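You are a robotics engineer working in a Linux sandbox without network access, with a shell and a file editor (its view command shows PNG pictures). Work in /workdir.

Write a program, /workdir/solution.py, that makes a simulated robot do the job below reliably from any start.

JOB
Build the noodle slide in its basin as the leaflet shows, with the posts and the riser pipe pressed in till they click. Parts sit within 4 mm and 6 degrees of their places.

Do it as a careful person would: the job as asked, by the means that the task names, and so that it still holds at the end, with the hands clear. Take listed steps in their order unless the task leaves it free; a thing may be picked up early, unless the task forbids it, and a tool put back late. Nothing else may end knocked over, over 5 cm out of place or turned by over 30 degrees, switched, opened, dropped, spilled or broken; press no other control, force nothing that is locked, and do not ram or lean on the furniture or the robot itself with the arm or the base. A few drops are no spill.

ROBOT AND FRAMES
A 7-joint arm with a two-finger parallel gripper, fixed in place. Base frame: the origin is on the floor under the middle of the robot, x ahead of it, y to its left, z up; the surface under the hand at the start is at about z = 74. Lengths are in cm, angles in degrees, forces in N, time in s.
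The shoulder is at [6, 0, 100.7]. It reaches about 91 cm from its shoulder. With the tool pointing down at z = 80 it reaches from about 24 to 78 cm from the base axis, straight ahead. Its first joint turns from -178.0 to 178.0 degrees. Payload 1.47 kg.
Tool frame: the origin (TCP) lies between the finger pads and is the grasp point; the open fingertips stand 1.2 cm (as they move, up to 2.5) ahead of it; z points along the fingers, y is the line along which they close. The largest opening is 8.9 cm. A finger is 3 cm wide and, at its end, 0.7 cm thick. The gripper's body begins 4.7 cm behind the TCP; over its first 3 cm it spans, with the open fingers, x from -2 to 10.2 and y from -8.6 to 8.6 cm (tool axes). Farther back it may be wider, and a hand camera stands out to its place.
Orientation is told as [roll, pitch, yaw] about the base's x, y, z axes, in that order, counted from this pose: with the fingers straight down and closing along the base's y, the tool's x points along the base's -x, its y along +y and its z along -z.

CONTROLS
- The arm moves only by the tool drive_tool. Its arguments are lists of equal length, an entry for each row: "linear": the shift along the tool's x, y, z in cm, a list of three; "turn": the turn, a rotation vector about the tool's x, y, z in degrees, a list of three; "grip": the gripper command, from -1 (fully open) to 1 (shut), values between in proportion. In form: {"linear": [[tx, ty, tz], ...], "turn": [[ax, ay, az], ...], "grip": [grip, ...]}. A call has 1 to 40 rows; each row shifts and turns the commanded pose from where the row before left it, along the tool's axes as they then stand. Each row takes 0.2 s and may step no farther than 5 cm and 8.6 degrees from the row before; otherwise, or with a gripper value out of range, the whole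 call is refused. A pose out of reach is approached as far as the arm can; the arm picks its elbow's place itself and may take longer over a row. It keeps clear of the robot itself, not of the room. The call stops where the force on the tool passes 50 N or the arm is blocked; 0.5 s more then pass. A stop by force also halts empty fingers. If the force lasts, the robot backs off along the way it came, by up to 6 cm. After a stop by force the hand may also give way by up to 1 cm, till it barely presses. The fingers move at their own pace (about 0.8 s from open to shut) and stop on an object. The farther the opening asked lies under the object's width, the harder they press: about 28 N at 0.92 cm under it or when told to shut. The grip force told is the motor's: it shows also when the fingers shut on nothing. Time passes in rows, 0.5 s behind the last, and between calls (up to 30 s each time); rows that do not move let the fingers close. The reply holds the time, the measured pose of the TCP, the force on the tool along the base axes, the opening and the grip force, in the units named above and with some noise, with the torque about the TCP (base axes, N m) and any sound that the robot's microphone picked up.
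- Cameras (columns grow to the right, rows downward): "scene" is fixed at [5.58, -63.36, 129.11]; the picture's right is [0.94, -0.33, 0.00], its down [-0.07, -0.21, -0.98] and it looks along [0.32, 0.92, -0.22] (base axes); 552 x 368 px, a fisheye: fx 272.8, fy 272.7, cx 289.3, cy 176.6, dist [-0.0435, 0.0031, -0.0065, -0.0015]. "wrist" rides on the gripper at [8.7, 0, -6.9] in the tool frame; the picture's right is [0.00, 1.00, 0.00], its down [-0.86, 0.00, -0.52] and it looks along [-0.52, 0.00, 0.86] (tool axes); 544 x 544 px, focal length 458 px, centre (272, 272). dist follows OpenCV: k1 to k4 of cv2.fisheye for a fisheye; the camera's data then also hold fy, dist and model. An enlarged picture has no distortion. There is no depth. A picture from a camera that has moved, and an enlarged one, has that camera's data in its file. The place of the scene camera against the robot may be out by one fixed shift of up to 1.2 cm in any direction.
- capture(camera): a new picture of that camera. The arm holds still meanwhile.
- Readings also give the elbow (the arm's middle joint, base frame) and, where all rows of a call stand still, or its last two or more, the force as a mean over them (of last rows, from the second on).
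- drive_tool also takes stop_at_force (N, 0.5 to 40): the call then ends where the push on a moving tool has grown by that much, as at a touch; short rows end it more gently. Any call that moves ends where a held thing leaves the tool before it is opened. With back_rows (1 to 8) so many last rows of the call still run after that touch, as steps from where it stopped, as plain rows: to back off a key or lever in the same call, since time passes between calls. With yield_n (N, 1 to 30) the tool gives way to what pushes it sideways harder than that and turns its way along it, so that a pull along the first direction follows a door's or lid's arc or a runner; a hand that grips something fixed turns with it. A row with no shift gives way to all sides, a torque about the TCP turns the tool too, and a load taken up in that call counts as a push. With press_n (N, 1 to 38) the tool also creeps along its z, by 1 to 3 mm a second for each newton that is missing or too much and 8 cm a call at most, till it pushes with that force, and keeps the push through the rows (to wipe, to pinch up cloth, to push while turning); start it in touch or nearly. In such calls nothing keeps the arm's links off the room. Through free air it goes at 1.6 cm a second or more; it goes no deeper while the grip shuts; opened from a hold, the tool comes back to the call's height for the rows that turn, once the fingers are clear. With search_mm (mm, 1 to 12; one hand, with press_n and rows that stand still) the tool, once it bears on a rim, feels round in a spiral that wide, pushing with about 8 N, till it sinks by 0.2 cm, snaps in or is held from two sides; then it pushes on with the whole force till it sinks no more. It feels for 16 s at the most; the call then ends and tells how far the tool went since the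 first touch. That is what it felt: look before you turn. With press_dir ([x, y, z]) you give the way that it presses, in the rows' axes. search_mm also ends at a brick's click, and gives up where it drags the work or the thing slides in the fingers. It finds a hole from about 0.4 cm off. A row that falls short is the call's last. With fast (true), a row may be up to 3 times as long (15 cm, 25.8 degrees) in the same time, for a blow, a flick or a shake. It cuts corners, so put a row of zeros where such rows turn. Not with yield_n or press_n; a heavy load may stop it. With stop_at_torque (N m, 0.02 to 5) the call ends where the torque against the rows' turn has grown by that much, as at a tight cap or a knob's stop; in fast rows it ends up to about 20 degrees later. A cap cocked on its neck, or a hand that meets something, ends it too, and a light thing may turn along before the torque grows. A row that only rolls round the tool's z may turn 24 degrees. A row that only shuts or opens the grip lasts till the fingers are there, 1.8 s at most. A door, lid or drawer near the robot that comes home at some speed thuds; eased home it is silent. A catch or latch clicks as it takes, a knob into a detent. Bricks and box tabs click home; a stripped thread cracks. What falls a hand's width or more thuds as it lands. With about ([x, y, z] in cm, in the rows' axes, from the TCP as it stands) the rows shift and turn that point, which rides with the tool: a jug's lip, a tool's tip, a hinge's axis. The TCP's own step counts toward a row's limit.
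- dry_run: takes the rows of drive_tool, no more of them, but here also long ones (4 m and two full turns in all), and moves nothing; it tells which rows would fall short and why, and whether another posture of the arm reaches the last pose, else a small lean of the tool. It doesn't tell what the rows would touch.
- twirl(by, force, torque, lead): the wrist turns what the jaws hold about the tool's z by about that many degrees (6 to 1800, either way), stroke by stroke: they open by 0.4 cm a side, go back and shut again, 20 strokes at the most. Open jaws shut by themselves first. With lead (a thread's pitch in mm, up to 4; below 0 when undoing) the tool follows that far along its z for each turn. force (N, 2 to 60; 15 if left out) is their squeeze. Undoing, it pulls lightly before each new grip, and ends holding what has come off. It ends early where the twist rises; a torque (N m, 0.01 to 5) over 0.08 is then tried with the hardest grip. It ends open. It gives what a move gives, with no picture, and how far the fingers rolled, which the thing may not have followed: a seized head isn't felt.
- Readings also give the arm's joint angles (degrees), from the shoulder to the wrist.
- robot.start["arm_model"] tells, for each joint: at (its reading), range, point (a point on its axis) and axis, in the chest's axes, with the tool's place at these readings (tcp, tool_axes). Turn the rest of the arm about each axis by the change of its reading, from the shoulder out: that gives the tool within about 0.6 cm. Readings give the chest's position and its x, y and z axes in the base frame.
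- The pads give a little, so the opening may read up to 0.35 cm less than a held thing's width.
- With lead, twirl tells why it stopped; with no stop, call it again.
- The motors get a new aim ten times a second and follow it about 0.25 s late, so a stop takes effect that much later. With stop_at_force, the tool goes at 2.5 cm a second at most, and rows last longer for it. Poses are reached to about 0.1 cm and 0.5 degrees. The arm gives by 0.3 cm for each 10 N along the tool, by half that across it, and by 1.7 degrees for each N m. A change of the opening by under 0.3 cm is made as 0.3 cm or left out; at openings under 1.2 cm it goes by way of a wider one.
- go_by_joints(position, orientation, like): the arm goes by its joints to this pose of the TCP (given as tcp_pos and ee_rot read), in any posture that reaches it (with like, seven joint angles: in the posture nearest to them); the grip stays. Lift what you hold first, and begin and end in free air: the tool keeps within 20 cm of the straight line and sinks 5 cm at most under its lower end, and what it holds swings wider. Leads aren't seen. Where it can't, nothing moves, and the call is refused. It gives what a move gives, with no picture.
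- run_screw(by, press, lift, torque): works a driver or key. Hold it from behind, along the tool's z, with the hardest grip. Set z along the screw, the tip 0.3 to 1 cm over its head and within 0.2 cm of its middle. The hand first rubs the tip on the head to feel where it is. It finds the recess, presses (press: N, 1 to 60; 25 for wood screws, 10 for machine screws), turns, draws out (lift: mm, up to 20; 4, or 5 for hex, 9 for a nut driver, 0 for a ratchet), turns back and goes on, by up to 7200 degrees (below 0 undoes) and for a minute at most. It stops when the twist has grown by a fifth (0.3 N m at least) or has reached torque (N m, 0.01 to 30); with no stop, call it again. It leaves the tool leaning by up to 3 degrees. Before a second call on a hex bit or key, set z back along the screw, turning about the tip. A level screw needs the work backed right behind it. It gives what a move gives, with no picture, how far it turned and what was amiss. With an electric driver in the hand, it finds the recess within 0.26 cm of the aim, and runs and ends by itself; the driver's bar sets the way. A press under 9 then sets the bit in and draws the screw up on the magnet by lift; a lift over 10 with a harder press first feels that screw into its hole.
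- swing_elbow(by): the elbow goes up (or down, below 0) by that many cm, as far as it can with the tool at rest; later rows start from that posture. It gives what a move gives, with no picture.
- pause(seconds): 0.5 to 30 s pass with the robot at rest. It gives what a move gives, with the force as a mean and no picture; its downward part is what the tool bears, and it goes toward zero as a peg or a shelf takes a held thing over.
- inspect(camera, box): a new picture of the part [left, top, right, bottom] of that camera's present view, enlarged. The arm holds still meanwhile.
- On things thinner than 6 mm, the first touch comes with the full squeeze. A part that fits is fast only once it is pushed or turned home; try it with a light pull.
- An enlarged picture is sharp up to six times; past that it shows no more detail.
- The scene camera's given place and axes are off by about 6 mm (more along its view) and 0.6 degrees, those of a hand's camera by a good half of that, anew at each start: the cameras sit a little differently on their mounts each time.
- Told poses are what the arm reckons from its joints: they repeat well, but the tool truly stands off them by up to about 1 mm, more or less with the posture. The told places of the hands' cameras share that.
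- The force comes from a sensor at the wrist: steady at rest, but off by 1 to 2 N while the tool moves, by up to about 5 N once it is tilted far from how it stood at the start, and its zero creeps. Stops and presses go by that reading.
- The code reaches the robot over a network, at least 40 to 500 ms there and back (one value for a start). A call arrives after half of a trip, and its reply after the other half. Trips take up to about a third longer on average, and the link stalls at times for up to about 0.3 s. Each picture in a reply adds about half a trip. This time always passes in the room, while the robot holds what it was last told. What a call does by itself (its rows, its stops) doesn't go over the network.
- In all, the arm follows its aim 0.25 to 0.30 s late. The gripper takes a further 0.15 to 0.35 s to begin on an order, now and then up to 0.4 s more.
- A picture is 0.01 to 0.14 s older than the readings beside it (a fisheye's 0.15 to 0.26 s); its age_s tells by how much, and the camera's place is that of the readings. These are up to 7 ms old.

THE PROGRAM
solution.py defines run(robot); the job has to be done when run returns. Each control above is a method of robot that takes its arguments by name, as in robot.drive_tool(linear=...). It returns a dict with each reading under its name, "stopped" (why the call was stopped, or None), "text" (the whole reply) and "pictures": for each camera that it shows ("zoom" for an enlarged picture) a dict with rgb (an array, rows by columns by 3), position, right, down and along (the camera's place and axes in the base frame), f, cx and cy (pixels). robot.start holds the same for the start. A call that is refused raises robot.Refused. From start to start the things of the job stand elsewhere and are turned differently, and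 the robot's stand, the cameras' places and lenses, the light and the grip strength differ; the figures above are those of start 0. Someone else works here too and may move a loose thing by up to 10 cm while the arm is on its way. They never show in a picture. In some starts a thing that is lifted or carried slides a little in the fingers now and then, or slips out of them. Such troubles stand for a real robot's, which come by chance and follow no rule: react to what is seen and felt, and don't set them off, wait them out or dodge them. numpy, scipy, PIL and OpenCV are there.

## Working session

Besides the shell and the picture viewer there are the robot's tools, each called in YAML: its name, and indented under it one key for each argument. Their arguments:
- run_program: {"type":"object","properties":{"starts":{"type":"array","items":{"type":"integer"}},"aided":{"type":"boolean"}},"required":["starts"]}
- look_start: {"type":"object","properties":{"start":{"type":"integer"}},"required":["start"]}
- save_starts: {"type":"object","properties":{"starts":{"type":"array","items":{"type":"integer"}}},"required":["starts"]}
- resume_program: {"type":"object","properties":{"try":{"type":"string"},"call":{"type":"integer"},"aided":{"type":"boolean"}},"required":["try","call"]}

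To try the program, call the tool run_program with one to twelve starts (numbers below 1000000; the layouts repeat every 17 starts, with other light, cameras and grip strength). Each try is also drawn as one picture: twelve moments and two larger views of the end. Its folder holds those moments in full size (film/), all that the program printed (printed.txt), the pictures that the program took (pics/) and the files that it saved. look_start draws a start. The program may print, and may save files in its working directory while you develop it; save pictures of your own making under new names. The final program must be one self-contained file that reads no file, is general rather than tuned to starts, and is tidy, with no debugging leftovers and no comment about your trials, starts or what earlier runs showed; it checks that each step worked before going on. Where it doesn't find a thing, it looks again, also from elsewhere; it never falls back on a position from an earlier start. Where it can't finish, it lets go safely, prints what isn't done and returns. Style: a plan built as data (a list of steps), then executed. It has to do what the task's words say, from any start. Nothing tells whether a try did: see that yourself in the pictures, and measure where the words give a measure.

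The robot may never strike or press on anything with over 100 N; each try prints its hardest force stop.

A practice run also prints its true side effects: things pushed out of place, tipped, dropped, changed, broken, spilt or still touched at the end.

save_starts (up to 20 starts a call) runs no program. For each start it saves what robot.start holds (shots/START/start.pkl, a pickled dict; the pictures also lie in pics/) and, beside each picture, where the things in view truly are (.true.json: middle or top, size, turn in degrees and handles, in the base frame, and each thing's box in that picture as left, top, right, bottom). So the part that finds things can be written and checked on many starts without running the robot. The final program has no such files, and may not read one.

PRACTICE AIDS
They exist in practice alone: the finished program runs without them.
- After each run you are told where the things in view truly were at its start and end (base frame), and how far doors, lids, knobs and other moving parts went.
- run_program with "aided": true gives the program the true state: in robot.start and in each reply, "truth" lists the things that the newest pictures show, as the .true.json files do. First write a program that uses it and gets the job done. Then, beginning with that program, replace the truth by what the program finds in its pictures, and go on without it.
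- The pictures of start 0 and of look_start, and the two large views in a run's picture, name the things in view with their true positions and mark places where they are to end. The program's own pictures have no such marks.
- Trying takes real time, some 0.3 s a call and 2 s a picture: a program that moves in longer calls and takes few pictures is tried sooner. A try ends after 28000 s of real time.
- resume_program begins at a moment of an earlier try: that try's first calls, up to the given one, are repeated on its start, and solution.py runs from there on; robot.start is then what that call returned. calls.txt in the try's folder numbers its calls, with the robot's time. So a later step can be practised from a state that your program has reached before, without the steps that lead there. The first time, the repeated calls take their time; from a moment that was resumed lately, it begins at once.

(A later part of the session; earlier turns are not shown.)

```bash
cd /workdir && cat src/d_vision.py
```

```text
# ---------------------------------------------------------------- pictures

HUES = [(WOOD, [(0.18, -0.12), (0.29, -0.27), (0.38, -0.46)]), (TAN, [(0.15, -0.29), (0.32, -0.8)]),
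        (PALE, [(0, -0.22), (0.03, -0.52)]), (GREY, [(0.06, -0.09), (-0.02, 0.04), (0.09, 0)]),
        (GREEN, [(-0.17, -0.25), (-0.5, -0.8), (-0.1, -1.0)]), (BLUE, [(-0.2, 0.24), (-0.7, 0.5)]),
        (RED, [(0.5, -0.1), (0.6, -0.55), (1.1, -0.6)])]
AGREES = np.eye(9, dtype=bool)
AGREES[DARK, GREY] = True
EXCUSES = {("rack", GREEN): 1, ("riser", WOOD): 0.75}
PIXEL = 0.35
MAP_CORNER, MAP_SIZE = np.array([10.0, -66.0]), (260, 440)
ON_TABLE, ANY_POSE = (3, 3, 0, 0, 0, 20), (3, 3, 1, 15, 15, 20)


@lru_cache
def hue_table():
    """The nearest colour for each log(R/G), log(B/G) from -1.28 in steps of 0.01."""
    lines = [(colour, np.linspace(a, b, 30)) for colour, line in HUES for a, b in zip(line, line[1:])]
    nearest = cKDTree(np.concatenate([line for _, line in lines])).query(np.moveaxis(np.mgrid[:256, :256], 0, 2) / 100 - 1.28)[1]
    return np.array([colour for colour, _ in lines], np.uint8)[nearest // 30]


def hues(rgb):
    logs = np.log(rgb + 4.0)
    return logs[..., ::2] - logs[..., 1:2]


def own_colours(shape):
    return AGREES[np.unique(shape.colours)].any(0)


@dataclass
class Optics:
    """What is learnt about the camera: how it sits on its mount, and the hue of white."""
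    mount: np.ndarray = field(default_factory=lambda: np.zeros(6))
    white: tuple = (0.0, 0.0)


class View:
    """One picture of the wrist camera, with the fingers that hide part of it."""

    def __init__(self, picture, hand, opening, optics):
        self.rgb, self.focal, self.optics, self.hand = picture["rgb"], picture["f"], optics, hand
        self.centre, self.size = np.array([picture["cx"], picture["cy"]]) - 0.5, np.array(self.rgb.shape[1::-1])
        axes = np.c_[picture["right"], picture["down"], picture["along"]]
        self.told = pose(picture["position"], Rotation.from_matrix(axes).as_matrix())
        self.fingers = []
        for box in hand_boxes(opening)[:3]:
            low, high = box[:3] - (0.2, 0.12, 0), box[3:] + 0.2
            shape = apply(pose((low + high) / 2 * [1, 1, 0]), block(*(high - low)[:2] / 2, low[2], high[2]))
            for grid in (shape[:, ::2], shape[:, ::2] * [1, -1, 1]):
                quads = np.stack([grid[:-1, :-1], grid[:-1, 1:], grid[1:, 1:], grid[1:, :-1]], 2)
                self.fingers.append(apply(hand, quads[:, :, [0, 1, 2, 0, 2, 3]].reshape(-1, 3, 3)))
        self.fingers = np.concatenate(self.fingers)
        self.kept = {}

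    def _keep(self, key, make):
        if key not in self.kept:
            self.kept[key] = make()

    @property
    def eye(self):
        return self._keep(self.optics.mount.tobytes(), lambda: self.told @ twist(self.optics.mount))

    def blurred(self, sigma):
        return self._keep(sigma, lambda: cv2.GaussianBlur(self.rgb.astype(np.float32), (0, 0), sigma))

    @property
    def colours(self):
        def classify():
            image = self.blurred(0.7)
            index = np.clip((hues(image) - self.optics.white + 1.285) * 100, 0, 255).astype(int)
            colours = hue_table()[index[..., 0], index[..., 1]]
            around = cv2.resize(cv2.medianBlur(self.rgb[::8, ::8, 1].copy(), 31), colours.shape[::-1])
            colours[np.isin(colours, (GREY, WOOD)) & (image[..., 1] < 0.45 * around)] = DARK
            return colours
        return self._keep(self.optics.white, classify)

    def local(self, points):
        return (points - self.eye[:3, 3]) @ self.eye[:3, :3]

    def project(self, points):
        local = self.local(points)
        return local[..., :2] / np.maximum(local[..., 2:], 0.5) * self.focal + self.centre

    def within(self, pixels, margin=4):
        return ((pixels > margin) & (pixels < self.size - 1 - margin)).all(-1)

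    def may_show(self, thing):
        local = self.local(thing.middle)
        return abs(local[:2]).max() < 0.6 * local[2] + 1.2 * thing.shape.radius

    def facing(self, thing):
        """The thing's corners, and which of its faces are turned to the camera."""
        shape, T = thing.shape, thing.pose
        toward = apply(inv(T), self.eye[:3, 3]) - shape.corners[shape.faces[:, 0]]
        return apply(T, shape.corners), (shape.normals * toward).sum(1) > 0

    def triangles(self, things):
        found = [np.zeros((0, 3, 3))]
        for thing in filter(self.may_show, things):
            corners, front = self.facing(thing)
            found.append(corners[thing.shape.faces[front]])
        return np.concatenate(found)

    def covered(self, pixels, depths, triangles):
        """Which of these pixels have a triangle nearer than their depth."""
        depth = self.local(triangles)[..., 2]
        flat = self.project(triangles).astype(np.float32)
        low, high = flat.min(1), flat.max(1)
        near = ((depth > 0.5).all(1) & (high > pixels.min(0, initial=1e4)).all(1)
                & (low < pixels.max(0, initial=-1)).all(1))
        flat, depth, low, high, (u, v) = flat[near], depth[near], low[near].T, high[near].T, pixels.T[..., None]
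        i, j = np.nonzero((u > low[0]) & (u < high[0]) & (v > low[1]) & (v < high[1]))
        a, b = (np.roll(flat[j] - pixels[i, None], k, 1) for k in (-1, -2))
        share = a[..., 0] * b[..., 1] - a[..., 1] * b[..., 0]
        share /= share.sum(1, keepdims=True) + 1e-12
        hit = (share >= 0).all(1) & ((share / depth[j]).sum(1) * (depths[i] - 0.1) > 1)
        return np.bincount(i[hit], minlength=len(pixels)) > 0

    def visible(self, points, triangles):
        pixels = self.project(points)
        seen = self.within(pixels)
        seen[seen] = ~self.covered(pixels[seen], self.local(points[seen])[:, 2], np.r_[triangles, self.fingers])
        return seen

    def outline(self, thing, others):
        """Points on the thing's visible edges: place, pixel, outward normal, weight, and whether on its contour."""
        shape, (corners, front) = thing.shape, self.facing(thing)
        one, other = front[shape.beside].T
        drawn = np.flatnonzero((one != other) | (shape.sharp & one))
        ends = self.project(corners)[shape.edges[drawn]]
        length = norm(ends[:, 1] - ends[:, 0], axis=1) + 1e-6
        spacing = max(5.0, min(length.sum(), 2e4) / 1200)
        count = np.clip(np.ceil(length / spacing), 1, 200).astype(int)
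        k = np.repeat(np.arange(len(drawn)), count)
        along = ((np.arange(len(k)) - (np.cumsum(count) - count)[k] + 0.5) / count[k])[:, None]
        points = corners[shape.edges[drawn[k], 0]] * (1 - along) + corners[shape.edges[drawn[k], 1]] * along
        own = corners[shape.faces[front]]
        seen = self.visible(points, np.r_[own, others])
        points, k = points[seen], k[seen]
        pixels, edge = self.project(points), drawn[k]
        normals = (ends[k, 1] - ends[k, 0])[:, ::-1] * [1, -1] / length[k, None]
        face = np.where(one[edge], *shape.beside[edge].T)
        inward = self.project(corners[shape.faces[face]].mean(1)) - pixels
        normals *= np.where((inward * normals).sum(1) > 0, -1, 1)[:, None]
        contour = one[edge] != other[edge]
        contour[contour] = ~self.covered((pixels + 2 * normals)[contour], np.full(contour.sum(), 1e3), own)
        return points, pixels, normals, (length / count)[k] / spacing, contour

    def edge_profiles(self, shape, pixels, normals, contour, offsets):
        """Along each normal: the picture's slope, and how much a place looks like the shape's contour."""
        step = offsets[1] - offsets[0]
        offsets = np.r_[offsets[0] - step, offsets, offsets[-1] + step]
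        where = (pixels[:, None] + offsets[:, None] * normals[:, None]).astype(np.float32)
        side = (1.5 * normals[:, None, ::-1] * [1, -1]).astype(np.float32)

        def slope(image):
            line = sum(cv2.remap(image, where + k * side, None, cv2.INTER_CUBIC, borderMode=cv2.BORDER_REPLICATE)
                       for k in (-1, 0, 1))
            return (line[:, :-2] - line[:, 2:]) / (6 * step)

        own = np.c_[own_colours(shape), own_colours(shape) & (np.arange(9) != GREY)].astype(np.float32)
        own = self._keep((shape, self.optics.white), lambda: cv2.blur(own[self.colours], (5, 5)))
        return (norm(slope(self.blurred(max(0.7, round(step, 1)))), axis=2),
                np.clip(5 * slope(own).max(2), 0, 1) * contour[:, None])

    def nearest_edges(self, shape, pixels, normals, contour, reach):
        """How far along each normal the picture has its nearest clear edge, and how far that is to be trusted."""
        offsets = np.arange(-reach - 0.5, reach + 0.6, 0.5)
        slope, border = self.edge_profiles(shape, pixels, normals, contour, offsets)
        before, here, after = slope[:, :-2], slope[:, 1:-1], slope[:, 2:]
        score = ((here >= after) & (here > before)) * here / (here + 6) * (1 + border[:, 1:-1])
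        best = np.arange(len(pixels)), (score * np.exp(-0.5 * (offsets[1:-1] / (0.55 * reach)) ** 2)).argmax(1)
        between = np.clip(0.5 * (before - after)[best] / ((before - 2 * here + after)[best] - 1e-6), -0.5, 0.5)
        return offsets[1:-1][best[1]] + 0.5 * between, (score[best] > 0) * here[best] ** 2 / (here[best] ** 2 + 16)

    def skin(self, thing, others, count=300):
        """The pixels of some visible points of the thing, their own colours, and the share of the thing they show."""
        shape, (corners, front) = thing.shape, self.facing(thing)
        chosen = np.flatnonzero(front[shape.point_faces])[:count]
        points, faces = apply(thing.pose, shape.points[chosen]), shape.point_faces[chosen]
        rays = self.eye[:3, 3] - points
        squarely = (shape.normals[faces] @ thing.pose[:3, :3].T * rays).sum(1) > 0.3 * norm(rays, axis=1)
        points, faces = points[squarely], faces[squarely]
        bare = ~self.covered(self.project(points), self.local(points)[:, 2], corners[shape.faces[front]])
        seen = bare & self.visible(points, others)
        return self.project(points[seen]).round().astype(int), shape.colours[faces[seen]], seen.sum() / max(bare.sum(), 1)


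# ---------------------------------------------------------------- fitting shapes to pictures

def best_jump(slopes, tables, weights, spread, so_far, reach):
    """The change of pose, by random search, that lays most outline points on strong edges."""
    random, row = np.random.default_rng(0), np.arange(len(tables))
    best = np.zeros((1, 6))
    for count, width, share in ((1500, 0.55, 1), (400, 0.2, 1), (500, 0.55, 0.3), (300, 0.1, 1), (300, 0.4, 0.3),
                                (200, 0.05, 1)):
        steps = random.normal(size=(count, 6)) * (random.random((count, 6)) < share) * np.minimum(reach, 2 * spread)
        tried = np.unique(np.r_[best, best[random.integers(len(best), size=count)] + width * steps].round(3), axis=0)
        column = np.clip(tried @ slopes.T + tables.shape[1] / 2, 0, tables.shape[1] - 1).astype(int)
        doubt = 0.004 * np.minimum(((tried + so_far) / spread) ** 2, 9).sum(1)
        best = tried[np.argsort(doubt - tables[row, column] @ weights / weights.sum())[:10]]
    return best[0]


def fit(thing, views, others, freedom=ON_TABLE, search=(), frame=None, calibrate=False):
    """A copy of the thing, moved till its edges lie on those in the pictures.

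    freedom: how far it may be off along and about the axes of the frame (by default the base's, at its middle).
    search: the widths of the coarse searches that come before the fine fit.
    calibrate: let the camera's mount move too.
    """
    frame = pose(thing.middle) if frame is None else frame
    views = [view for view in views if view.may_show(thing)]
    hiding = [view.triangles(others) for view in views]
    spread = np.r_[freedom, calibrate * np.array([0.3, 0.3, 0.5, 0.4, 0.4, 0.4])] + 1e-6
    moved, start = np.zeros(6), thing.pose
    thing = Thing(thing.kind, start)
    fine = [(0, pixels) for pixels in (3, 2, 1.5) * (1 + calibrate)]
    for reach, span in [(reach, 0) for reach in search] + fine:
        rows = []
        for view, triangles in zip(views, hiding):
            points, pixels, normals, weight, contour = view.outline(thing, triangles)
            if len(points) < 5:
                continue
            local = view.local(points)
            pull = view.focal / local[:, 2:] * np.c_[normals, -(normals * local[:, :2]).sum(1) / local[:, 2]]
            framed = pull @ view.eye[:3, :3].T @ frame[:3, :3]
            slopes = np.c_[framed, np.radians(np.cross(apply(inv(frame), points) - moved[:3], framed)),
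                           -pull, -np.radians(np.cross(local, pull))]
            if reach:
                step = max(0.6, reach * view.focal / np.median(local[:, 2]) / 14)
                slope, border = view.edge_profiles(thing.shape, pixels, normals, contour, step * np.arange(-20, 21))
                table = slope / (slope + 8) * (1 + border)
                table[:, [0, -1]] = table.mean(1, keepdims=True)
                rows.append((slopes[:, :6] / step, table, weight))
            else:
                offset, trust = view.nearest_edges(thing.shape, pixels, normals, contour, span)
                rows.append((slopes, offset, weight * trust))
        if not rows:
            break
        slopes, found, weights = map(np.concatenate, zip(*rows))
        if reach:
            some = slice(None, None, len(slopes) // 600 + 1)
            change = best_jump(slopes[some], found[some], weights[some], spread[:6], moved,
                               np.repeat([reach, min(25, np.degrees(reach / thing.shape.radius))], 3))
        else:
            so_far, scale, change = np.r_[moved, views[0].optics.mount], max(0.4, span / 4), np.zeros(12)
            for _ in range(6):
                weighted = slopes.T * weights / (1 + ((found - slopes @ change) / scale) ** 2) / 1.2 ** 2
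                change = np.linalg.solve(weighted @ slopes + np.diag(spread ** -2),
                                         weighted @ found - (spread > 1e-5) * so_far / spread ** 2)
            if calibrate:
                views[0].optics.mount = views[0].optics.mount + change[6:]
        moved = np.r_[moved[:3] + change[:3], untwist(twist(change[:6]) @ twist(moved))[3:]]
        thing.local = frame @ twist(moved) @ inv(frame) @ start
    return thing


@dataclass
class Evidence:
    """How much of a thing the best view shows, and the shares of its colours, edges and contour that are borne out."""
    seen: float = 0.0
    colour: float = 0.0
    edges: float = 0.0
    contour: float = 0.0

    @property
    def score(self):
        return self.colour * (2 * self.edges + self.contour) / 3


def evidence(thing, views, others):
    rows = []
    for view in (view for view in views if view.may_show(thing)):
        triangles = view.triangles(others)
        spots, colours, share = view.skin(thing, triangles)
        _, pixels, normals, weight, contour = view.outline(thing, triangles)
        if share < 0.1 or len(pixels) < 5:
            continue
        seen = view.colours[spots[:, 1], spots[:, 0]]
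        right = np.maximum(AGREES[colours, seen], [EXCUSES.get((thing.kind, one), 0.5 * (one == DARK)) for one in seen])
        offset, trust = view.nearest_edges(thing.shape, pixels, normals, contour, 3)
        border = view.edge_profiles(thing.shape, pixels, normals, contour, np.arange(-2, 2.1))[1].max(1)
        rows.append((share, right.mean(), np.average(trust * np.exp(-(offset / 1.3) ** 2), weights=weight),
                     border @ weight / max(contour @ weight, 1)))
    if not rows:
        return Evidence()
    shares, *measures = np.transpose(rows)
    return Evidence(shares.max(), *np.average(measures, 1, shares ** 2))


def unexplained(view, known):
    """The picture's colours without the fingers and the things that are known."""
    colours = view.colours.copy()
    for thing in [None] + known:
        mask = np.zeros_like(colours)
        triangles = view.fingers if thing is None else view.triangles([thing])
        for triangle in view.project(triangles[(view.local(triangles)[..., 2] > 0.5).all(1)]):
            cv2.fillConvexPoly(mask, triangle.round().astype(np.int32), 1)
        mask = cv2.dilate(mask, np.ones((7, 7))) > 0
        if thing is not None and thing.kind != "leaflet":
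            mask &= own_colours(thing.shape)[colours]
        colours[mask] = UNSEEN
    return colours


def table_map(view, known):
    """The unexplained colours, laid onto the table."""
    grid = np.moveaxis(np.mgrid[:MAP_SIZE[0], :MAP_SIZE[1]], 0, 2) * PIXEL + MAP_CORNER
    where = view.project(np.dstack([grid, np.full(MAP_SIZE, TABLE)])).astype(np.float32)
    return cv2.remap(unexplained(view, known), where, None, cv2.INTER_NEAREST, borderValue=UNSEEN)


def template(thing, eye):
    """The thing's colours as the eye would see them on the table map, and the map's index of their corner."""
    points = apply(thing.pose, thing.shape.points)
    order = np.argsort(points[:, 2])
    rays = points[order] - eye
    cells = ((eye[:2] + rays[:, :2] * (TABLE - eye[2]) / np.minimum(rays[:, 2:], -8) - MAP_CORNER) / PIXEL).round()
    corner = cells.min(0).astype(int) - 3
    cells = cells.astype(int) - corner
    colours = np.zeros(cells.max(0) + 4, np.uint8)
    colours[cells[:, 0], cells[:, 1]] = thing.shape.colours[thing.shape.point_faces[order]]
    size = 3 if thing.kind != "leaflet" else 7
    return np.where(colours, colours, cv2.morphologyEx(colours, cv2.MORPH_CLOSE, np.ones((size, size)),
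                                                       borderType=cv2.BORDER_CONSTANT, borderValue=0)), corner


def telling(kind, colours):
    """Where these colours hint at a thing of this kind."""
    vague = (DARK, GREY) if kind == "dish" else DARK
    return (own_colours(SHAPES[kind])[colours] & ~np.isin(colours, vague)).astype(np.uint8)


def guesses_on_table(kind, view, flat, turns):
    """Likely poses of a thing of this kind, each with a score, from the patches of its colour on a table map."""
    shape, eye, found = SHAPES[kind], view.eye[:3, 3], []
    own, unseen = own_colours(shape)[flat], flat == UNSEEN
    marks = cv2.morphologyEx(telling(kind, flat), cv2.MORPH_CLOSE, np.ones((3, 3)))
    _, _, patches, middles = cv2.connectedComponentsWithStats(marks)
    footprint = np.prod(np.sort(shape.high - shape.low)[1:]) / PIXEL ** 2
    layers = {colour: np.where(unseen, 0, AGREES[colour][flat] * 1.0 + own * 0.6 - 0.6).astype(np.float32)
              for colour in np.unique(shape.colours)}
    layers[WOOD] = -(own & (flat != DARK)).astype(np.float32)
    layers = np.stack(list(layers.values()), 2), list(layers)
    for patch, middle in zip(patches[1:], middles[1:]):
        if not (0.06 if kind in ("dish", "screen") else 0.2) * footprint < patch[4] < 30 * footprint:
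            continue
        spot = np.r_[middle[::-1] * PIXEL + MAP_CORNER, TABLE]
        for turn in turns:
            rest = shape.resting(turn)
            height = apply(rest, shape.middle)[2]
            place = spot + (eye - spot) * [1, 1, 0] * height / (eye[2] - TABLE)
            whole = 1 if kind in ROUND and abs(turn[2, 2]) > 0.9 else 180 if kind in RODS else 360
            matches = []
            for yaw in range(-50, 60, 10) if kind == "leaflet" else range(0, whole, 10):
                thing = Thing(kind, pose(place) @ about(Z, yaw) @ rest)
                colours, corner = template(thing, eye)
                ring = (cv2.dilate(colours, np.ones((7, 7))) > 0) & (colours == 0)
                shares = np.sqrt(np.bincount(colours[colours > 0], minlength=UNSEEN) + 1e-9)
                weights = np.stack([ring / ring.sum() if colour == WOOD else
                                    (colours == colour) / (shares[colour] * shares.sum())
                                    for colour in layers[1]], 2).astype(np.float32)
                play = np.maximum(abs(patch[[3, 2]] - colours.shape + 6) // 2 + 5, min(colours.shape) // 4)
                low, size = corner - play, colours.shape + 2 * play
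                window = cv2.warpAffine(layers[0], np.float32([[1, 0, -low[1]], [0, 1, -low[0]]]),
                                        (int(size[1]), int(size[0])))
                _, score, _, at = cv2.minMaxLoc(cv2.matchTemplate(window, weights, cv2.TM_CCORR))
                slide = (at[::-1] - play) * PIXEL * (1 - height / (eye[2] - TABLE))
                matches.append((score, Thing(kind, shift(*slide) @ thing.pose)))
            found += [match for match, before, after in zip(matches, matches[-1:] + matches, matches[1:] + matches[:1])
                      if match[0] >= max(before[0], after[0], 0.2)]
    return found


def guesses_anywhere(kind, views, known, table):
    """Likely poses of a thing that may lean on others, each with a score, by a random search for its colours."""
    shape, random = SHAPES[kind], np.random.default_rng(0)
    points, faces = shape.points[:90] - shape.middle, shape.point_faces[:90]
    outward = points / shape.points.var(0)
    outward /= norm(outward, axis=1)[:, None]
    maps = [np.pad(unexplained(view, known)[1:-1, 1:-1], 1, constant_values=UNSEEN) for view in views]
    worth = np.where(own_colours(shape), 0.6, -1.0) * (np.arange(9) != UNSEEN)

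    def colours_at(view, colours, spots):
        u, v = np.moveaxis(np.clip(view.project(spots), 0, view.size - 1).round().astype(int), -1, 0)
        return colours[v, u]

    def rate(places, turns):
        back = turns.transpose(0, 2, 1)
        spots, normals, total = places[:, None] + points @ back, shape.normals[faces] @ back, 0
        for view, colours in zip(views, maps):
            toward = view.eye[:3, 3] - places
            facing = np.einsum("ijk,ik->ij", normals, toward / norm(toward, axis=1)[:, None])
            inside = colours_at(view, colours, spots)
            outside = colours_at(view, colours, spots + 0.7 * outward @ back)
            total += (worth[inside] + 0.5 * (facing > 0) * AGREES[shape.colours[faces], inside]
                      - 0.45 * (worth[outside] > 0) * (worth[inside] > 0)).mean(1)
        lowest = spots[..., 2].min(1) - TABLE
        return total / len(views) + np.minimum(lowest, 0) / 2 - 0.003 * lowest

    seeds = []
    for view, colours in zip(views, maps):
        marks = colours == DARK if kind == "screen" else telling(kind, colours)
        pixels = np.argwhere(cv2.morphologyEx(marks.astype(np.uint8), cv2.MORPH_OPEN, np.ones((4, 4))))[:, ::-1]
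        if len(pixels):
            rays = np.c_[(random.choice(pixels, 20000) - view.centre) / view.focal, np.ones(20000)] @ view.eye[:3, :3].T
            heights = TABLE + 22 * random.random((20000, 1)) ** 2
            seeds.append(view.eye[:3, 3] + rays * (heights - view.eye[2, 3]) / np.minimum(rays[:, 2:], -0.1))
    seeds = np.concatenate(seeds + [np.zeros((0, 3))])
    seeds = seeds[sum(worth[colours_at(view, colours, seeds)] for view, colours in zip(views, maps)) > 1]
    seeds = seeds[((seeds[:, :2] > table[0]) & (seeds[:, :2] < table[1])).all(1)]
    if not len(seeds):
        return []
    turns = Rotation.random(4000, random_state=0).as_matrix()
    places = random.choice(seeds, 4000) - np.einsum("ijk,ik->ij", turns, random.choice(points, 4000))
    scores = rate(places, turns)
    for count, step in zip(np.geomspace(600, 120, 16).astype(int), np.geomspace(1, 0.12, 16)):
        kept = np.argsort(-scores)[:count]
        places, turns, scores = places[kept], turns[kept], scores[kept]
        for _ in range(5):
            moved = places + random.normal(0, 0.7 * step, (count, 3))
            turned = turns @ Rotation.from_rotvec(random.normal(0, step / (shape.high - shape.low)[[2, 0, 0]].clip(2),
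                                                                (count, 3))).as_matrix()
            rated = rate(moved, turned)
            better = rated > scores
            places[better], turns[better], scores[better] = moved[better], turned[better], rated[better]
    return [(score, Thing(kind, pose(place, turn) @ pose(-shape.middle))) for score, place, turn in zip(scores, places, turns)]


def same_pose(a, b, distance, degrees):
    """Whether two things of one kind lie alike, as far as their symmetry lets one tell."""
    if a.kind in ROUND:
        turned = angle(a.pose[:3, 2], b.pose[:3, 2])
        turned = min(turned, 180 - turned) if a.kind in ENDS_ALIKE else turned
    else:
        turned = apart(a.pose, b.pose)[1]
    return norm(a.middle - b.middle) < distance and turned < degrees
```

```bash
cd /workdir && cat src/e_world.py src/g_hand.py src/i_plan.py src/j_run.py dev/z_dev.py
```

```text
# ---------------------------------------------------------------- what is known of the table

COUNTS = {"basin": 1, "leaflet": 1, "rack": 1, "long chute": 2, "short chute": 1, "strainer": 1, "pump": 1,
          "spout": 1, "dish": 3, "screen": 1, "riser": 1, "tall post": 2, "medium post": 2, "short post": 2}
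BELIEVABLE, CONVINCING = 0.38, 0.52


class World:
    """The things found so far, and the means to find the rest in pictures."""

    def __init__(self):
        self.things, self.lost, self.optics = [], [], Optics()
        self.table = np.array([MAP_CORNER, MAP_CORNER + PIXEL * np.array(MAP_SIZE)])

    def all(self, kind):
        return [thing for thing in self.things if thing.kind == kind]

    def one(self, kind):
        return next(iter(self.all(kind)), None)

    def others(self, thing):
        return [other for other in self.things if other is not thing]

    def missing(self):
        return [kind for kind, count in COUNTS.items() if len(self.all(kind)) < count]

    def forget(self, thing):
        """Drops a thing that is gone, with what stood on it, and notes where to look for it."""
        self.things = [other for other in self.others(thing) if other.on is not thing]
        self.lost.append(thing.middle)

    def balance_white(self, views):
        """Takes white from the basin or, before that is found, from the lightest pixels."""
        basin = self.one("basin")
        if basin:
            spots = [(view, view.skin(basin, view.triangles(self.others(basin)))[0]) for view in views]
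            rgb = np.concatenate([view.rgb[pixels[:, 1], pixels[:, 0]] for view, pixels in spots])
        else:
            rgb = np.concatenate([view.rgb[::4, ::4].reshape(-1, 3) for view in views])
            rgb = rgb[rgb.min(1) >= np.percentile(rgb.min(1), 94)]
        self.optics.white = tuple(np.median(hues(rgb[rgb.max(1) <= max(245, np.median(rgb.max(1)))]), 0))

    def measure_table(self, views):
        """Finds the table's near, right and left edges, where its wood ends."""
        wood = np.any([table_map(view, []) == WOOD for view in views], 0)
        wood = cv2.morphologyEx(wood.astype(np.uint8), cv2.MORPH_OPEN, np.ones((5, 5))) > 0
        near = np.median(wood[:, wood.sum(0) > 40].argmax(0))
        across = wood[int(near) + 10:int(near) + 100]
        right, left = np.median(across.argmax(1)), MAP_SIZE[1] - np.median(across[:, ::-1].argmax(1))
        self.table = MAP_CORNER + PIXEL * np.array([(near, right), (MAP_SIZE[0], left)])

    def over_table(self, point, margin=0.0):
        return (point[:2] > self.table[0] + margin).all() and (point[:2] < self.table[1] - margin).all()

    def calibrate(self, views):
        """Finds how the camera sits on its mount from views of the basin from several sides."""
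        basin, sightings = self.one("basin"), []
        points = basin.shape.points[:60]
        for view in views:
            alone = fit(basin, [view], [], ANY_POSE, (1.2, 0.6, 0.3))
            pixels = view.project(apply(alone.pose, points))
            sightings.append((view, view.within(pixels), pixels))

        def placed(x):
            return basin.local @ twist([x[6], x[7], 0, 0, 0, x[8]])

        def misses(x):
            self.optics.mount = x[:6].copy()
            return np.concatenate([(view.project(apply(placed(x), points)) - pixels)[seen].ravel()
                                   for view, seen, pixels in sightings] + [2 * x[:6]])

        best = least_squares(misses, np.zeros(9), loss="soft_l1").x
        self.optics.mount, basin.local = best[:6], placed(best)
        basin.local = fit(basin, views, [], calibrate=True).local
        return evidence(basin, views, [])

    def overlaps(self, thing):
        """Whether the thing would be in the place of a known one."""
        near = [other.cloud for other in self.things if other.kind not in ("basin", "rack")
                and norm(other.middle - thing.middle) < other.shape.radius + thing.shape.radius]
        return bool(near) and (cKDTree(np.concatenate(near)).query(thing.cloud)[0] < 0.5).mean() > 0.4

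    def best_match(self, found, views, freedom=ON_TABLE):
        """The guess that fits these views best, with its evidence."""
        starts, most = [], 16 if freedom is ANY_POSE else 3
        for _, thing in sorted(found, key=lambda guess: -guess[0]):
            rivals = [start for start in starts if norm(start.middle - thing.middle) < 2]
            if (len(starts) < most + 4 and len(rivals) < most and self.over_table(thing.middle)
                    and not any(same_pose(thing, rival, 2, 25) for rival in rivals)):
                starts.append(thing)
        fits = [fit(thing, views, self.things, freedom, (4, 2, 0.7) if thing.kind == "leaflet" else (1.2, 0.5))
                for thing in starts]
        rated = [(thing, evidence(thing, views, self.things)) for thing in fits if not self.overlaps(thing)]
        return max((pair for pair in rated if pair[1].seen > 0.35),
                   key=lambda pair: pair[1].score * min(1, 0.5 + 0.6 * pair[1].seen), default=(None, Evidence()))

    def find_in_rack(self, views):
        rack = self.one("rack")
        for kind in RODS:
            while kind in self.missing():
                free = [Thing(kind, shift(*slot, FLOOR), rack) for slot in RACK_SLOTS]
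                free = [rod for rod in free if all(norm((rod.middle - thing.middle)[:2]) > 2
                                                   for thing in self.things if thing.on is rack)]
                fits = [fit(rod, views, self.things, (0.1, 0.1, 0, 2, 2, 0), (0.3,), rod.pose) for rod in free]
                rated = [(evidence(rod, views, self.things), rod) for rod in fits]
                rated = [(proof.score, rod) for proof, rod in rated if proof.seen > 0.3 and proof.colour > 0.72]
                score, rod = max(rated, key=lambda pair: pair[0], default=(0, None))
                if score < BELIEVABLE:
                    break
                self.things.append(Thing(kind, inv(rack.pose) @ rod.pose, rack))

    def matches(self, kind, views):
        """The best fitting new thing of this kind: upright on the table, lying on it, and in any pose."""
        maps = [table_map(view, self.things) for view in views]
        turns = rest_turns(kind)
        for some in (turns,) if kind in RODS + FIXTURES else (turns[:1], turns[1:]):
            yield self.best_match([guess for view, flat in zip(views, maps)
                                   for guess in guesses_on_table(kind, view, flat, some)], views)
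        if kind not in FIXTURES and len(views) > 1:
            thing, _ = self.best_match(guesses_anywhere(kind, views, self.things, self.table), views, ANY_POSE)
            if thing:
                yield self.best_match([(1, thing), (0, Thing(kind, thing.end_for_end))], views, ANY_POSE)

    def find(self, views, kinds, enough=CONVINCING):
        """Adds what these views show of the missing things; a match with enough of a score is not tried further."""
        for kind in kinds:
            if kind in RODS and self.one("rack"):
                self.find_in_rack(views)
            while kind in self.missing():
                best, score = None, BELIEVABLE
                for thing, proof in self.matches(kind, views):
                    log("match", kind, thing and thing.middle, thing and thing.tilt, proof, truth=thing)
                    if proof.score > score:
                        best, score = thing, proof.score + 0.03
                    if score > enough:
                        break
                if best is None:
                    break
                best.sure = kind not in ENDS_ALIKE
                self.things.append(best)

    def refit(self, thing, views, freedom, search=(0.6,), frame=None, start=None):
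        """A copy of the thing as the views show it, with its evidence; it jumps only for a clearly better fit."""
        others, guess = self.others(thing), thing if start is None else Thing(thing.kind, start)
        near, far = (fit(guess, views, others, freedom, widths, frame) for widths in ((), search))
        rated = [(moved, evidence(moved, views, others)) for moved in (near, far)]
        return rated[int(rated[1][1].score > rated[0][1].score + 0.04)]

    def update(self, thing, views):
        """Moves a thing to where the views show it, or forgets it if it is gone; tells whether it was seen."""
        freedom = (0.5, 0.5, 0.15 * (thing.kind in CHUTES), 0, 0, 4 * (thing.kind not in ROUND or thing.tilt > 4))
        if thing.tilt > 4 and len(views) > 1:
            freedom = (0.5, 0.5, 0.3, 5, 5, 5)
        moved, proof = self.refit(thing, views, freedom, (1.2, 0.5))
        if freedom[3] and thing.kind not in ENDS_ALIKE:
            rival = self.refit(thing, views, freedom, (1.2, 0.5), start=moved.end_for_end)
            moved, proof = rival if rival[1].score > proof.score else (moved, proof)
        log("update", thing.kind, moved.middle - thing.middle, proof, truth=moved)
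        if proof.seen > 0.35 and proof.score > BELIEVABLE:
            gap = moved.cloud[:, 2].min() - TABLE
            thing.move_to(shift(z=-gap * (gap < 0.25 and thing.kind not in FIXTURES)) @ moved.pose)
            return True
        if thing.kind == "basin":
            self.relocate(thing, views)
        elif proof.seen > 0.5 and proof.score < 0.25:
            self.forget(thing)
        return False

    def relocate(self, holder, views):
        """Looks all over these views for a thing that has been moved together with what it holds."""
        known, before = self.things, holder.pose
        self.things = [thing for thing in self.others(holder) if thing.on is not holder]
        moved, _ = next(self.matches(holder.kind, views))
        self.things = known
        places = [before] + ([moved.pose, moved.pose @ about(Z, 180)] if moved else [])
        scores = []
        for place in places:
            holder.move_to(place)
            scores.append(evidence(holder, views, self.others(holder)).score)
        holder.move_to(places[np.argmax(scores)])

    def review(self, views, things):
        """Updates those of the things that the views do not show as expected."""
        for thing in things:
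            if thing in self.things:
                proof = evidence(thing, views, self.others(thing))
                if proof.seen > 0.4 and proof.score < CONVINCING:
                    self.update(thing, views)


# ---------------------------------------------------------------- moving the hand

class Trouble(Exception):
    """Something did not go as planned."""


class Hand:
    """The robot's controls in terms of poses."""
    FLIP, WIDEST = np.diag([-1.0, 1, -1]), 8.89

    def __init__(self, robot):
        self.robot, self.reading, self.grip, self.clicks = robot, robot.start, -1.0, 0

    @property
    def pose(self):
        turn = Rotation.from_euler("xyz", self.reading["ee_rot"], degrees=True).as_matrix()
        return pose(self.reading["tcp_pos"], turn @ self.FLIP)

    @property
    def opening(self):
        return self.reading["gripper_width"]

    @property
    def empty(self):
        return self.opening < 0.15

    @property
    def joints(self):
        return np.array(self.reading["joint angles"])

    def call(self, control, **arguments):
        """Runs a control and listens for clicks; tells whether it ran to its end."""
        try:
            self.reading = getattr(self.robot, control)(**arguments)
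        except self.robot.Refused as refusal:
            log("refused", control, str(refusal)[:200], self.joints, self.pose[:3, 3], *(np.array(arguments[k]) for k in ("like", "position") if k in arguments))
            return False
        self.clicks += bool(re.search(r"heard:.*(snap|click)", self.reading["text"]))
        if "left the tool" in (self.reading["stopped"] or ""):
            raise Trouble("it slipped out of the fingers")
        return not self.reading["stopped"]

    def drive(self, rows, **options):
        return all(self.call("drive_tool", linear=some[:, :3].tolist(), turn=some[:, 3:].tolist(),
                             grip=[self.grip] * len(some), **options)
                   for some in np.split(np.array(rows), range(40, len(rows), 40)))

    def follow(self, poses, pace=4.6, **options):
        """Leads the tool through these poses, by at most this many cm a row; tells whether it came to their end."""
        here, rows = self.pose, []
        for there in poses:
            distance, degrees = apart(here, there)
            count = int(max(distance / pace, degrees / 8.3)) + 1
            step = untwist(inv(here) @ there) / count
            for _ in range(count):
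                rows.append(step)
                step = np.r_[step[:3] @ twist(step)[:3, :3], step[3:]]
            here = there
        return self.drive(rows, **options)

    def move(self, poses, pace=4.6, **options):
        """Follows poses that should be free of any touch."""
        if not self.follow(poses, pace, **options) or apart(self.pose, poses[-1])[0] > 1:
            raise Trouble("the hand was held up on its way")

    def settle(self, goal):
        for _ in range(2):
            distance, degrees = apart(self.pose, goal)
            if distance > 0.04 or degrees > 0.25:
                self.follow([goal], 1)

    def press(self, force, **options):
        """Pushes straight down."""
        self.drive(np.zeros((8, 6)), press_n=force, press_dir=(-self.pose[2, :3]).tolist(), **options)

    def open_to(self, width):
        self.grip = float(np.clip(1 - 2 * width / self.WIDEST, -1, 1))
        if abs(self.opening - width) > 0.15:
            self.drive(np.zeros((1, 6)))

    def repose(self, goal, joints):
        """Goes to a pose by the joints, into the given posture; tells whether the robot found a way there."""
        orientation = Rotation.from_matrix(goal[:3, :3] @ self.FLIP).as_euler("xyz", degrees=True)
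        before = self.reading
        arrived = self.call("go_by_joints", position=goal[:3, 3].tolist(), orientation=orientation.tolist(),
                            like=joints.tolist())
        if not arrived and self.reading is not before:
            raise Trouble("the arm was held up on its way")
        return arrived

    def picture(self, optics):
        return View(self.robot.capture(camera="wrist")["pictures"]["wrist"], self.pose, self.opening, optics)


# ---------------------------------------------------------------- the plan

@dataclass(eq=False)
class Step:
    """One part to fit: its number in the leaflet, its pose in the basin's axes, and how deep it sinks into its seat.

    support names the part that it stands on, where that has play.
    """
    number: int
    kind: str
    place: np.ndarray
    depth: float
    clicks: bool = False
    support: str = None


def chute_place(posts, yaw):
    middle = np.mean(POST_SOCKETS[posts], 0)
    return shift(*middle, FLOOR + SHAPES[posts + " post"].high[2] - CHUTE_SEAT) @ about(Z, yaw)


CHUTE_SEAT, RISER_SEAT, SPOUT_SEAT = 1.2, 1.65, 1.8
RISER_FOOT = FLOOR + SHAPES["pump"].high[2] - RISER_SEAT
SPOUT_FOOT = RISER_FOOT + SHAPES["riser"].high[2] - SPOUT_SEAT

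PLAN = [
    Step(2, "strainer", shift(*STRAINER_RING, FLOOR), 0.6),
    Step(2, "screen", shift(*PUMP_RING, FLOOR), 0.9),
    Step(3, "pump", shift(*PUMP_RING, FLOOR), 3.6),
    *[Step(4, "dish", shift(*at, 3.6), 0.6) for at in DISH_HOLDERS],
    *[Step(5, "short post", shift(*at, FLOOR), 2.4, clicks=True) for at in POST_SOCKETS["short"]],
    *[Step(6, "medium post", shift(*at, FLOOR), 2.4, clicks=True) for at in POST_SOCKETS["medium"]],
    Step(7, "riser", shift(*PUMP_RING, RISER_FOOT), RISER_SEAT, clicks=True, support="pump"),
    *[Step(7, "tall post", shift(*at, FLOOR), 2.4, clicks=True) for at in POST_SOCKETS["tall"]],
    Step(8, "long chute", chute_place("short", 180), CHUTE_SEAT),
    Step(9, "short chute", chute_place("medium", -90), CHUTE_SEAT),
    Step(10, "long chute", chute_place("tall", 0), CHUTE_SEAT),
    Step(11, "spout", shift(*PUMP_RING, SPOUT_FOOT), SPOUT_SEAT, support="riser"),
]


def run(robot):
    builder = Builder(robot)
    try:
        builder.find_everything()
        builder.follow(PLAN)
    except Trouble as trouble:
        print(f"Stopping: {trouble}.")
        builder.recover()
    undone = [f"step {step.number} ({step.kind})" for step in PLAN if step not in builder.done]
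    print("Not done: " + ", ".join(undone) if undone else "The noodle slide is built.")

# ---- development only
import pickle, traceback, time
DEBUG = False
NAMES={'noodle basin':'basin','noodle strainer':'strainer','pump screen':'screen','water pump':'pump','relish dish':'dish','pump spout':'spout','riser pipe':'riser'}
DEV = dict(n=0, calls=0, b=None, t0=time.time())
def _s(x):
    if isinstance(x, Evidence): return f'[s{x.seen:.1f} c{x.colour:.2f} e{x.edges:.2f} k{x.contour:.2f}]'
    if isinstance(x, (float, np.floating)): return f'{x:.2f}'
    if isinstance(x, np.ndarray): return '('+' '.join(f'{v+0:g}' for v in x.round(2).ravel())+')'
    if isinstance(x, str) and 'tcp_pos' in x:
        return ' | '.join(l for l in x.split('\n') if not l.startswith(('tcp_pos','ee_rot','joint','elbow','chest','t:','gripper_force','ft_torque'))).replace('the force on the tool changed by as much as was asked; the commanded pose now lies on the row\'s line, as far along as the tool got','touch').replace('gripper_width','w').replace('ft_force','F')
    return str(x)
def log(*a, truth=None, when=True):
    if not when: return
    b = DEV['b']; s = ' '.join(map(_s, a))
    if truth is not None and DEV.get('truth'):
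        c = [o for o in DEV['truth'] if NAMES.get(o['name'], o['name']) == truth.kind]
        if c:
            o = min(c, key=lambda o: norm(o['centre'] - truth.middle))
            s += f" TRUE-EST {_s(o['centre'] - truth.middle)} tilt {o['tilt']}" + (f" dyaw {wrap(o['yaw'] - heading(truth.pose[:3, 0])):.1f}" if truth.kind not in ROUND else '')
    open('log.txt', 'a').write(f"#{DEV['calls']} {b.hand.reading['t']:.0f}s {s}\n")
def dev_picture(b, v):
    im = v.rgb.copy(); things = b.world.things
    for t in things:
        if v.may_show(t):
            _, u, _, _, c = v.outline(t, v.triangles([o for o in things if o is not t]))
            for a, cc in zip(u.round().astype(int), c): im[a[1], a[0]] = (255, 0, 255) if cc else (0, 255, 255)
    cv2.imwrite(f"v{DEV['calls']:04d}.png", im[..., ::-1])
def dev_state(b):
    w = b.world; index = {id(t): i for i, t in enumerate(w.things)}
    return dict(things=[(t.kind, t.local.copy(), 'hand' if t.on is b.hand else index.get(id(t.on))) for t in w.things], table=w.table, mount=w.optics.mount, white=w.optics.white, sure=[t.sure for t in w.things], done={PLAN.index(s): index.get(id(t)) for s, t in b.done.items()})
class _Counting:
    def __init__(s, r): s.r = r; s.start = r.start; s.Refused = r.Refused
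    def __getattr__(s, k):
        def f(**kw):
            DEV['calls'] += 1; r = getattr(s.r, k)(**kw)
            DEV['truth'] = r.get('truth') or DEV.get('truth')
            if k == 'capture' and r.get('truth'): DEV.setdefault('truths', []).append(r['truth'])
            if k == 'capture' and DEV['b']:
                pickle.dump(dict(pic=r['pictures']['wrist'], hand=DEV['b'].hand.pose, width=DEV['b'].hand.opening, keys=list(r), truth=r.get('truth'), state=dev_state(DEV['b'])), open(f"p{DEV['calls']:04d}.pkl", 'wb'))
            return r
        return f
_init = Builder.__init__
def _init2(self, robot): _init(self, robot); DEV['b'] = self
Builder.__init__ = _init2
def verify():
    T = [o for t in DEV['truths'][::-1] for o in t]; name = lambda o: NAMES.get(o['name'], o['name'])
    o = next(o for o in T if name(o) == 'basin'); B = shift(*o['centre'][:2], TABLE) @ about(Z, o['yaw']); out = []; worst = [0, 0]
    for s in PLAN:
        t = Thing(s.kind, B @ s.place); o = next((o for o in T if name(o) == s.kind and norm(o['centre'] - t.middle) < 2.5), None)
        if o is None: out += [s.kind + ' MISSING'] * (s.kind not in RODS); continue
        d = norm(o['centre'] - t.middle); a = max(o['tilt'], 0 if s.kind in ROUND else abs(wrap(o['yaw'] - heading(t.pose[:3, 0]))))
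        worst = [max(worst[0], d), max(worst[1], a)]
        if d > 0.25 or a > 3: out.append(f"{s.kind} {_s(o['centre'] - t.middle)} {a:.0f}deg")
    log('VERIFY', f'worst {worst[0]:.2f} cm {worst[1]:.1f} deg', *out); print('VERIFY', f'{worst[0]:.2f} cm {worst[1]:.1f} deg', *out)
_run = run
def run(robot):
    try: _run(_Counting(robot))
    except Exception:
        log(traceback.format_exc()); print(traceback.format_exc()[-120:])
    if DEV.get('truths'): verify()
    log('END', round(time.time() - DEV['t0']), 'cpu', round(time.process_time()), 'MB', __import__('resource').getrusage(0).ru_maxrss // 1000)
```

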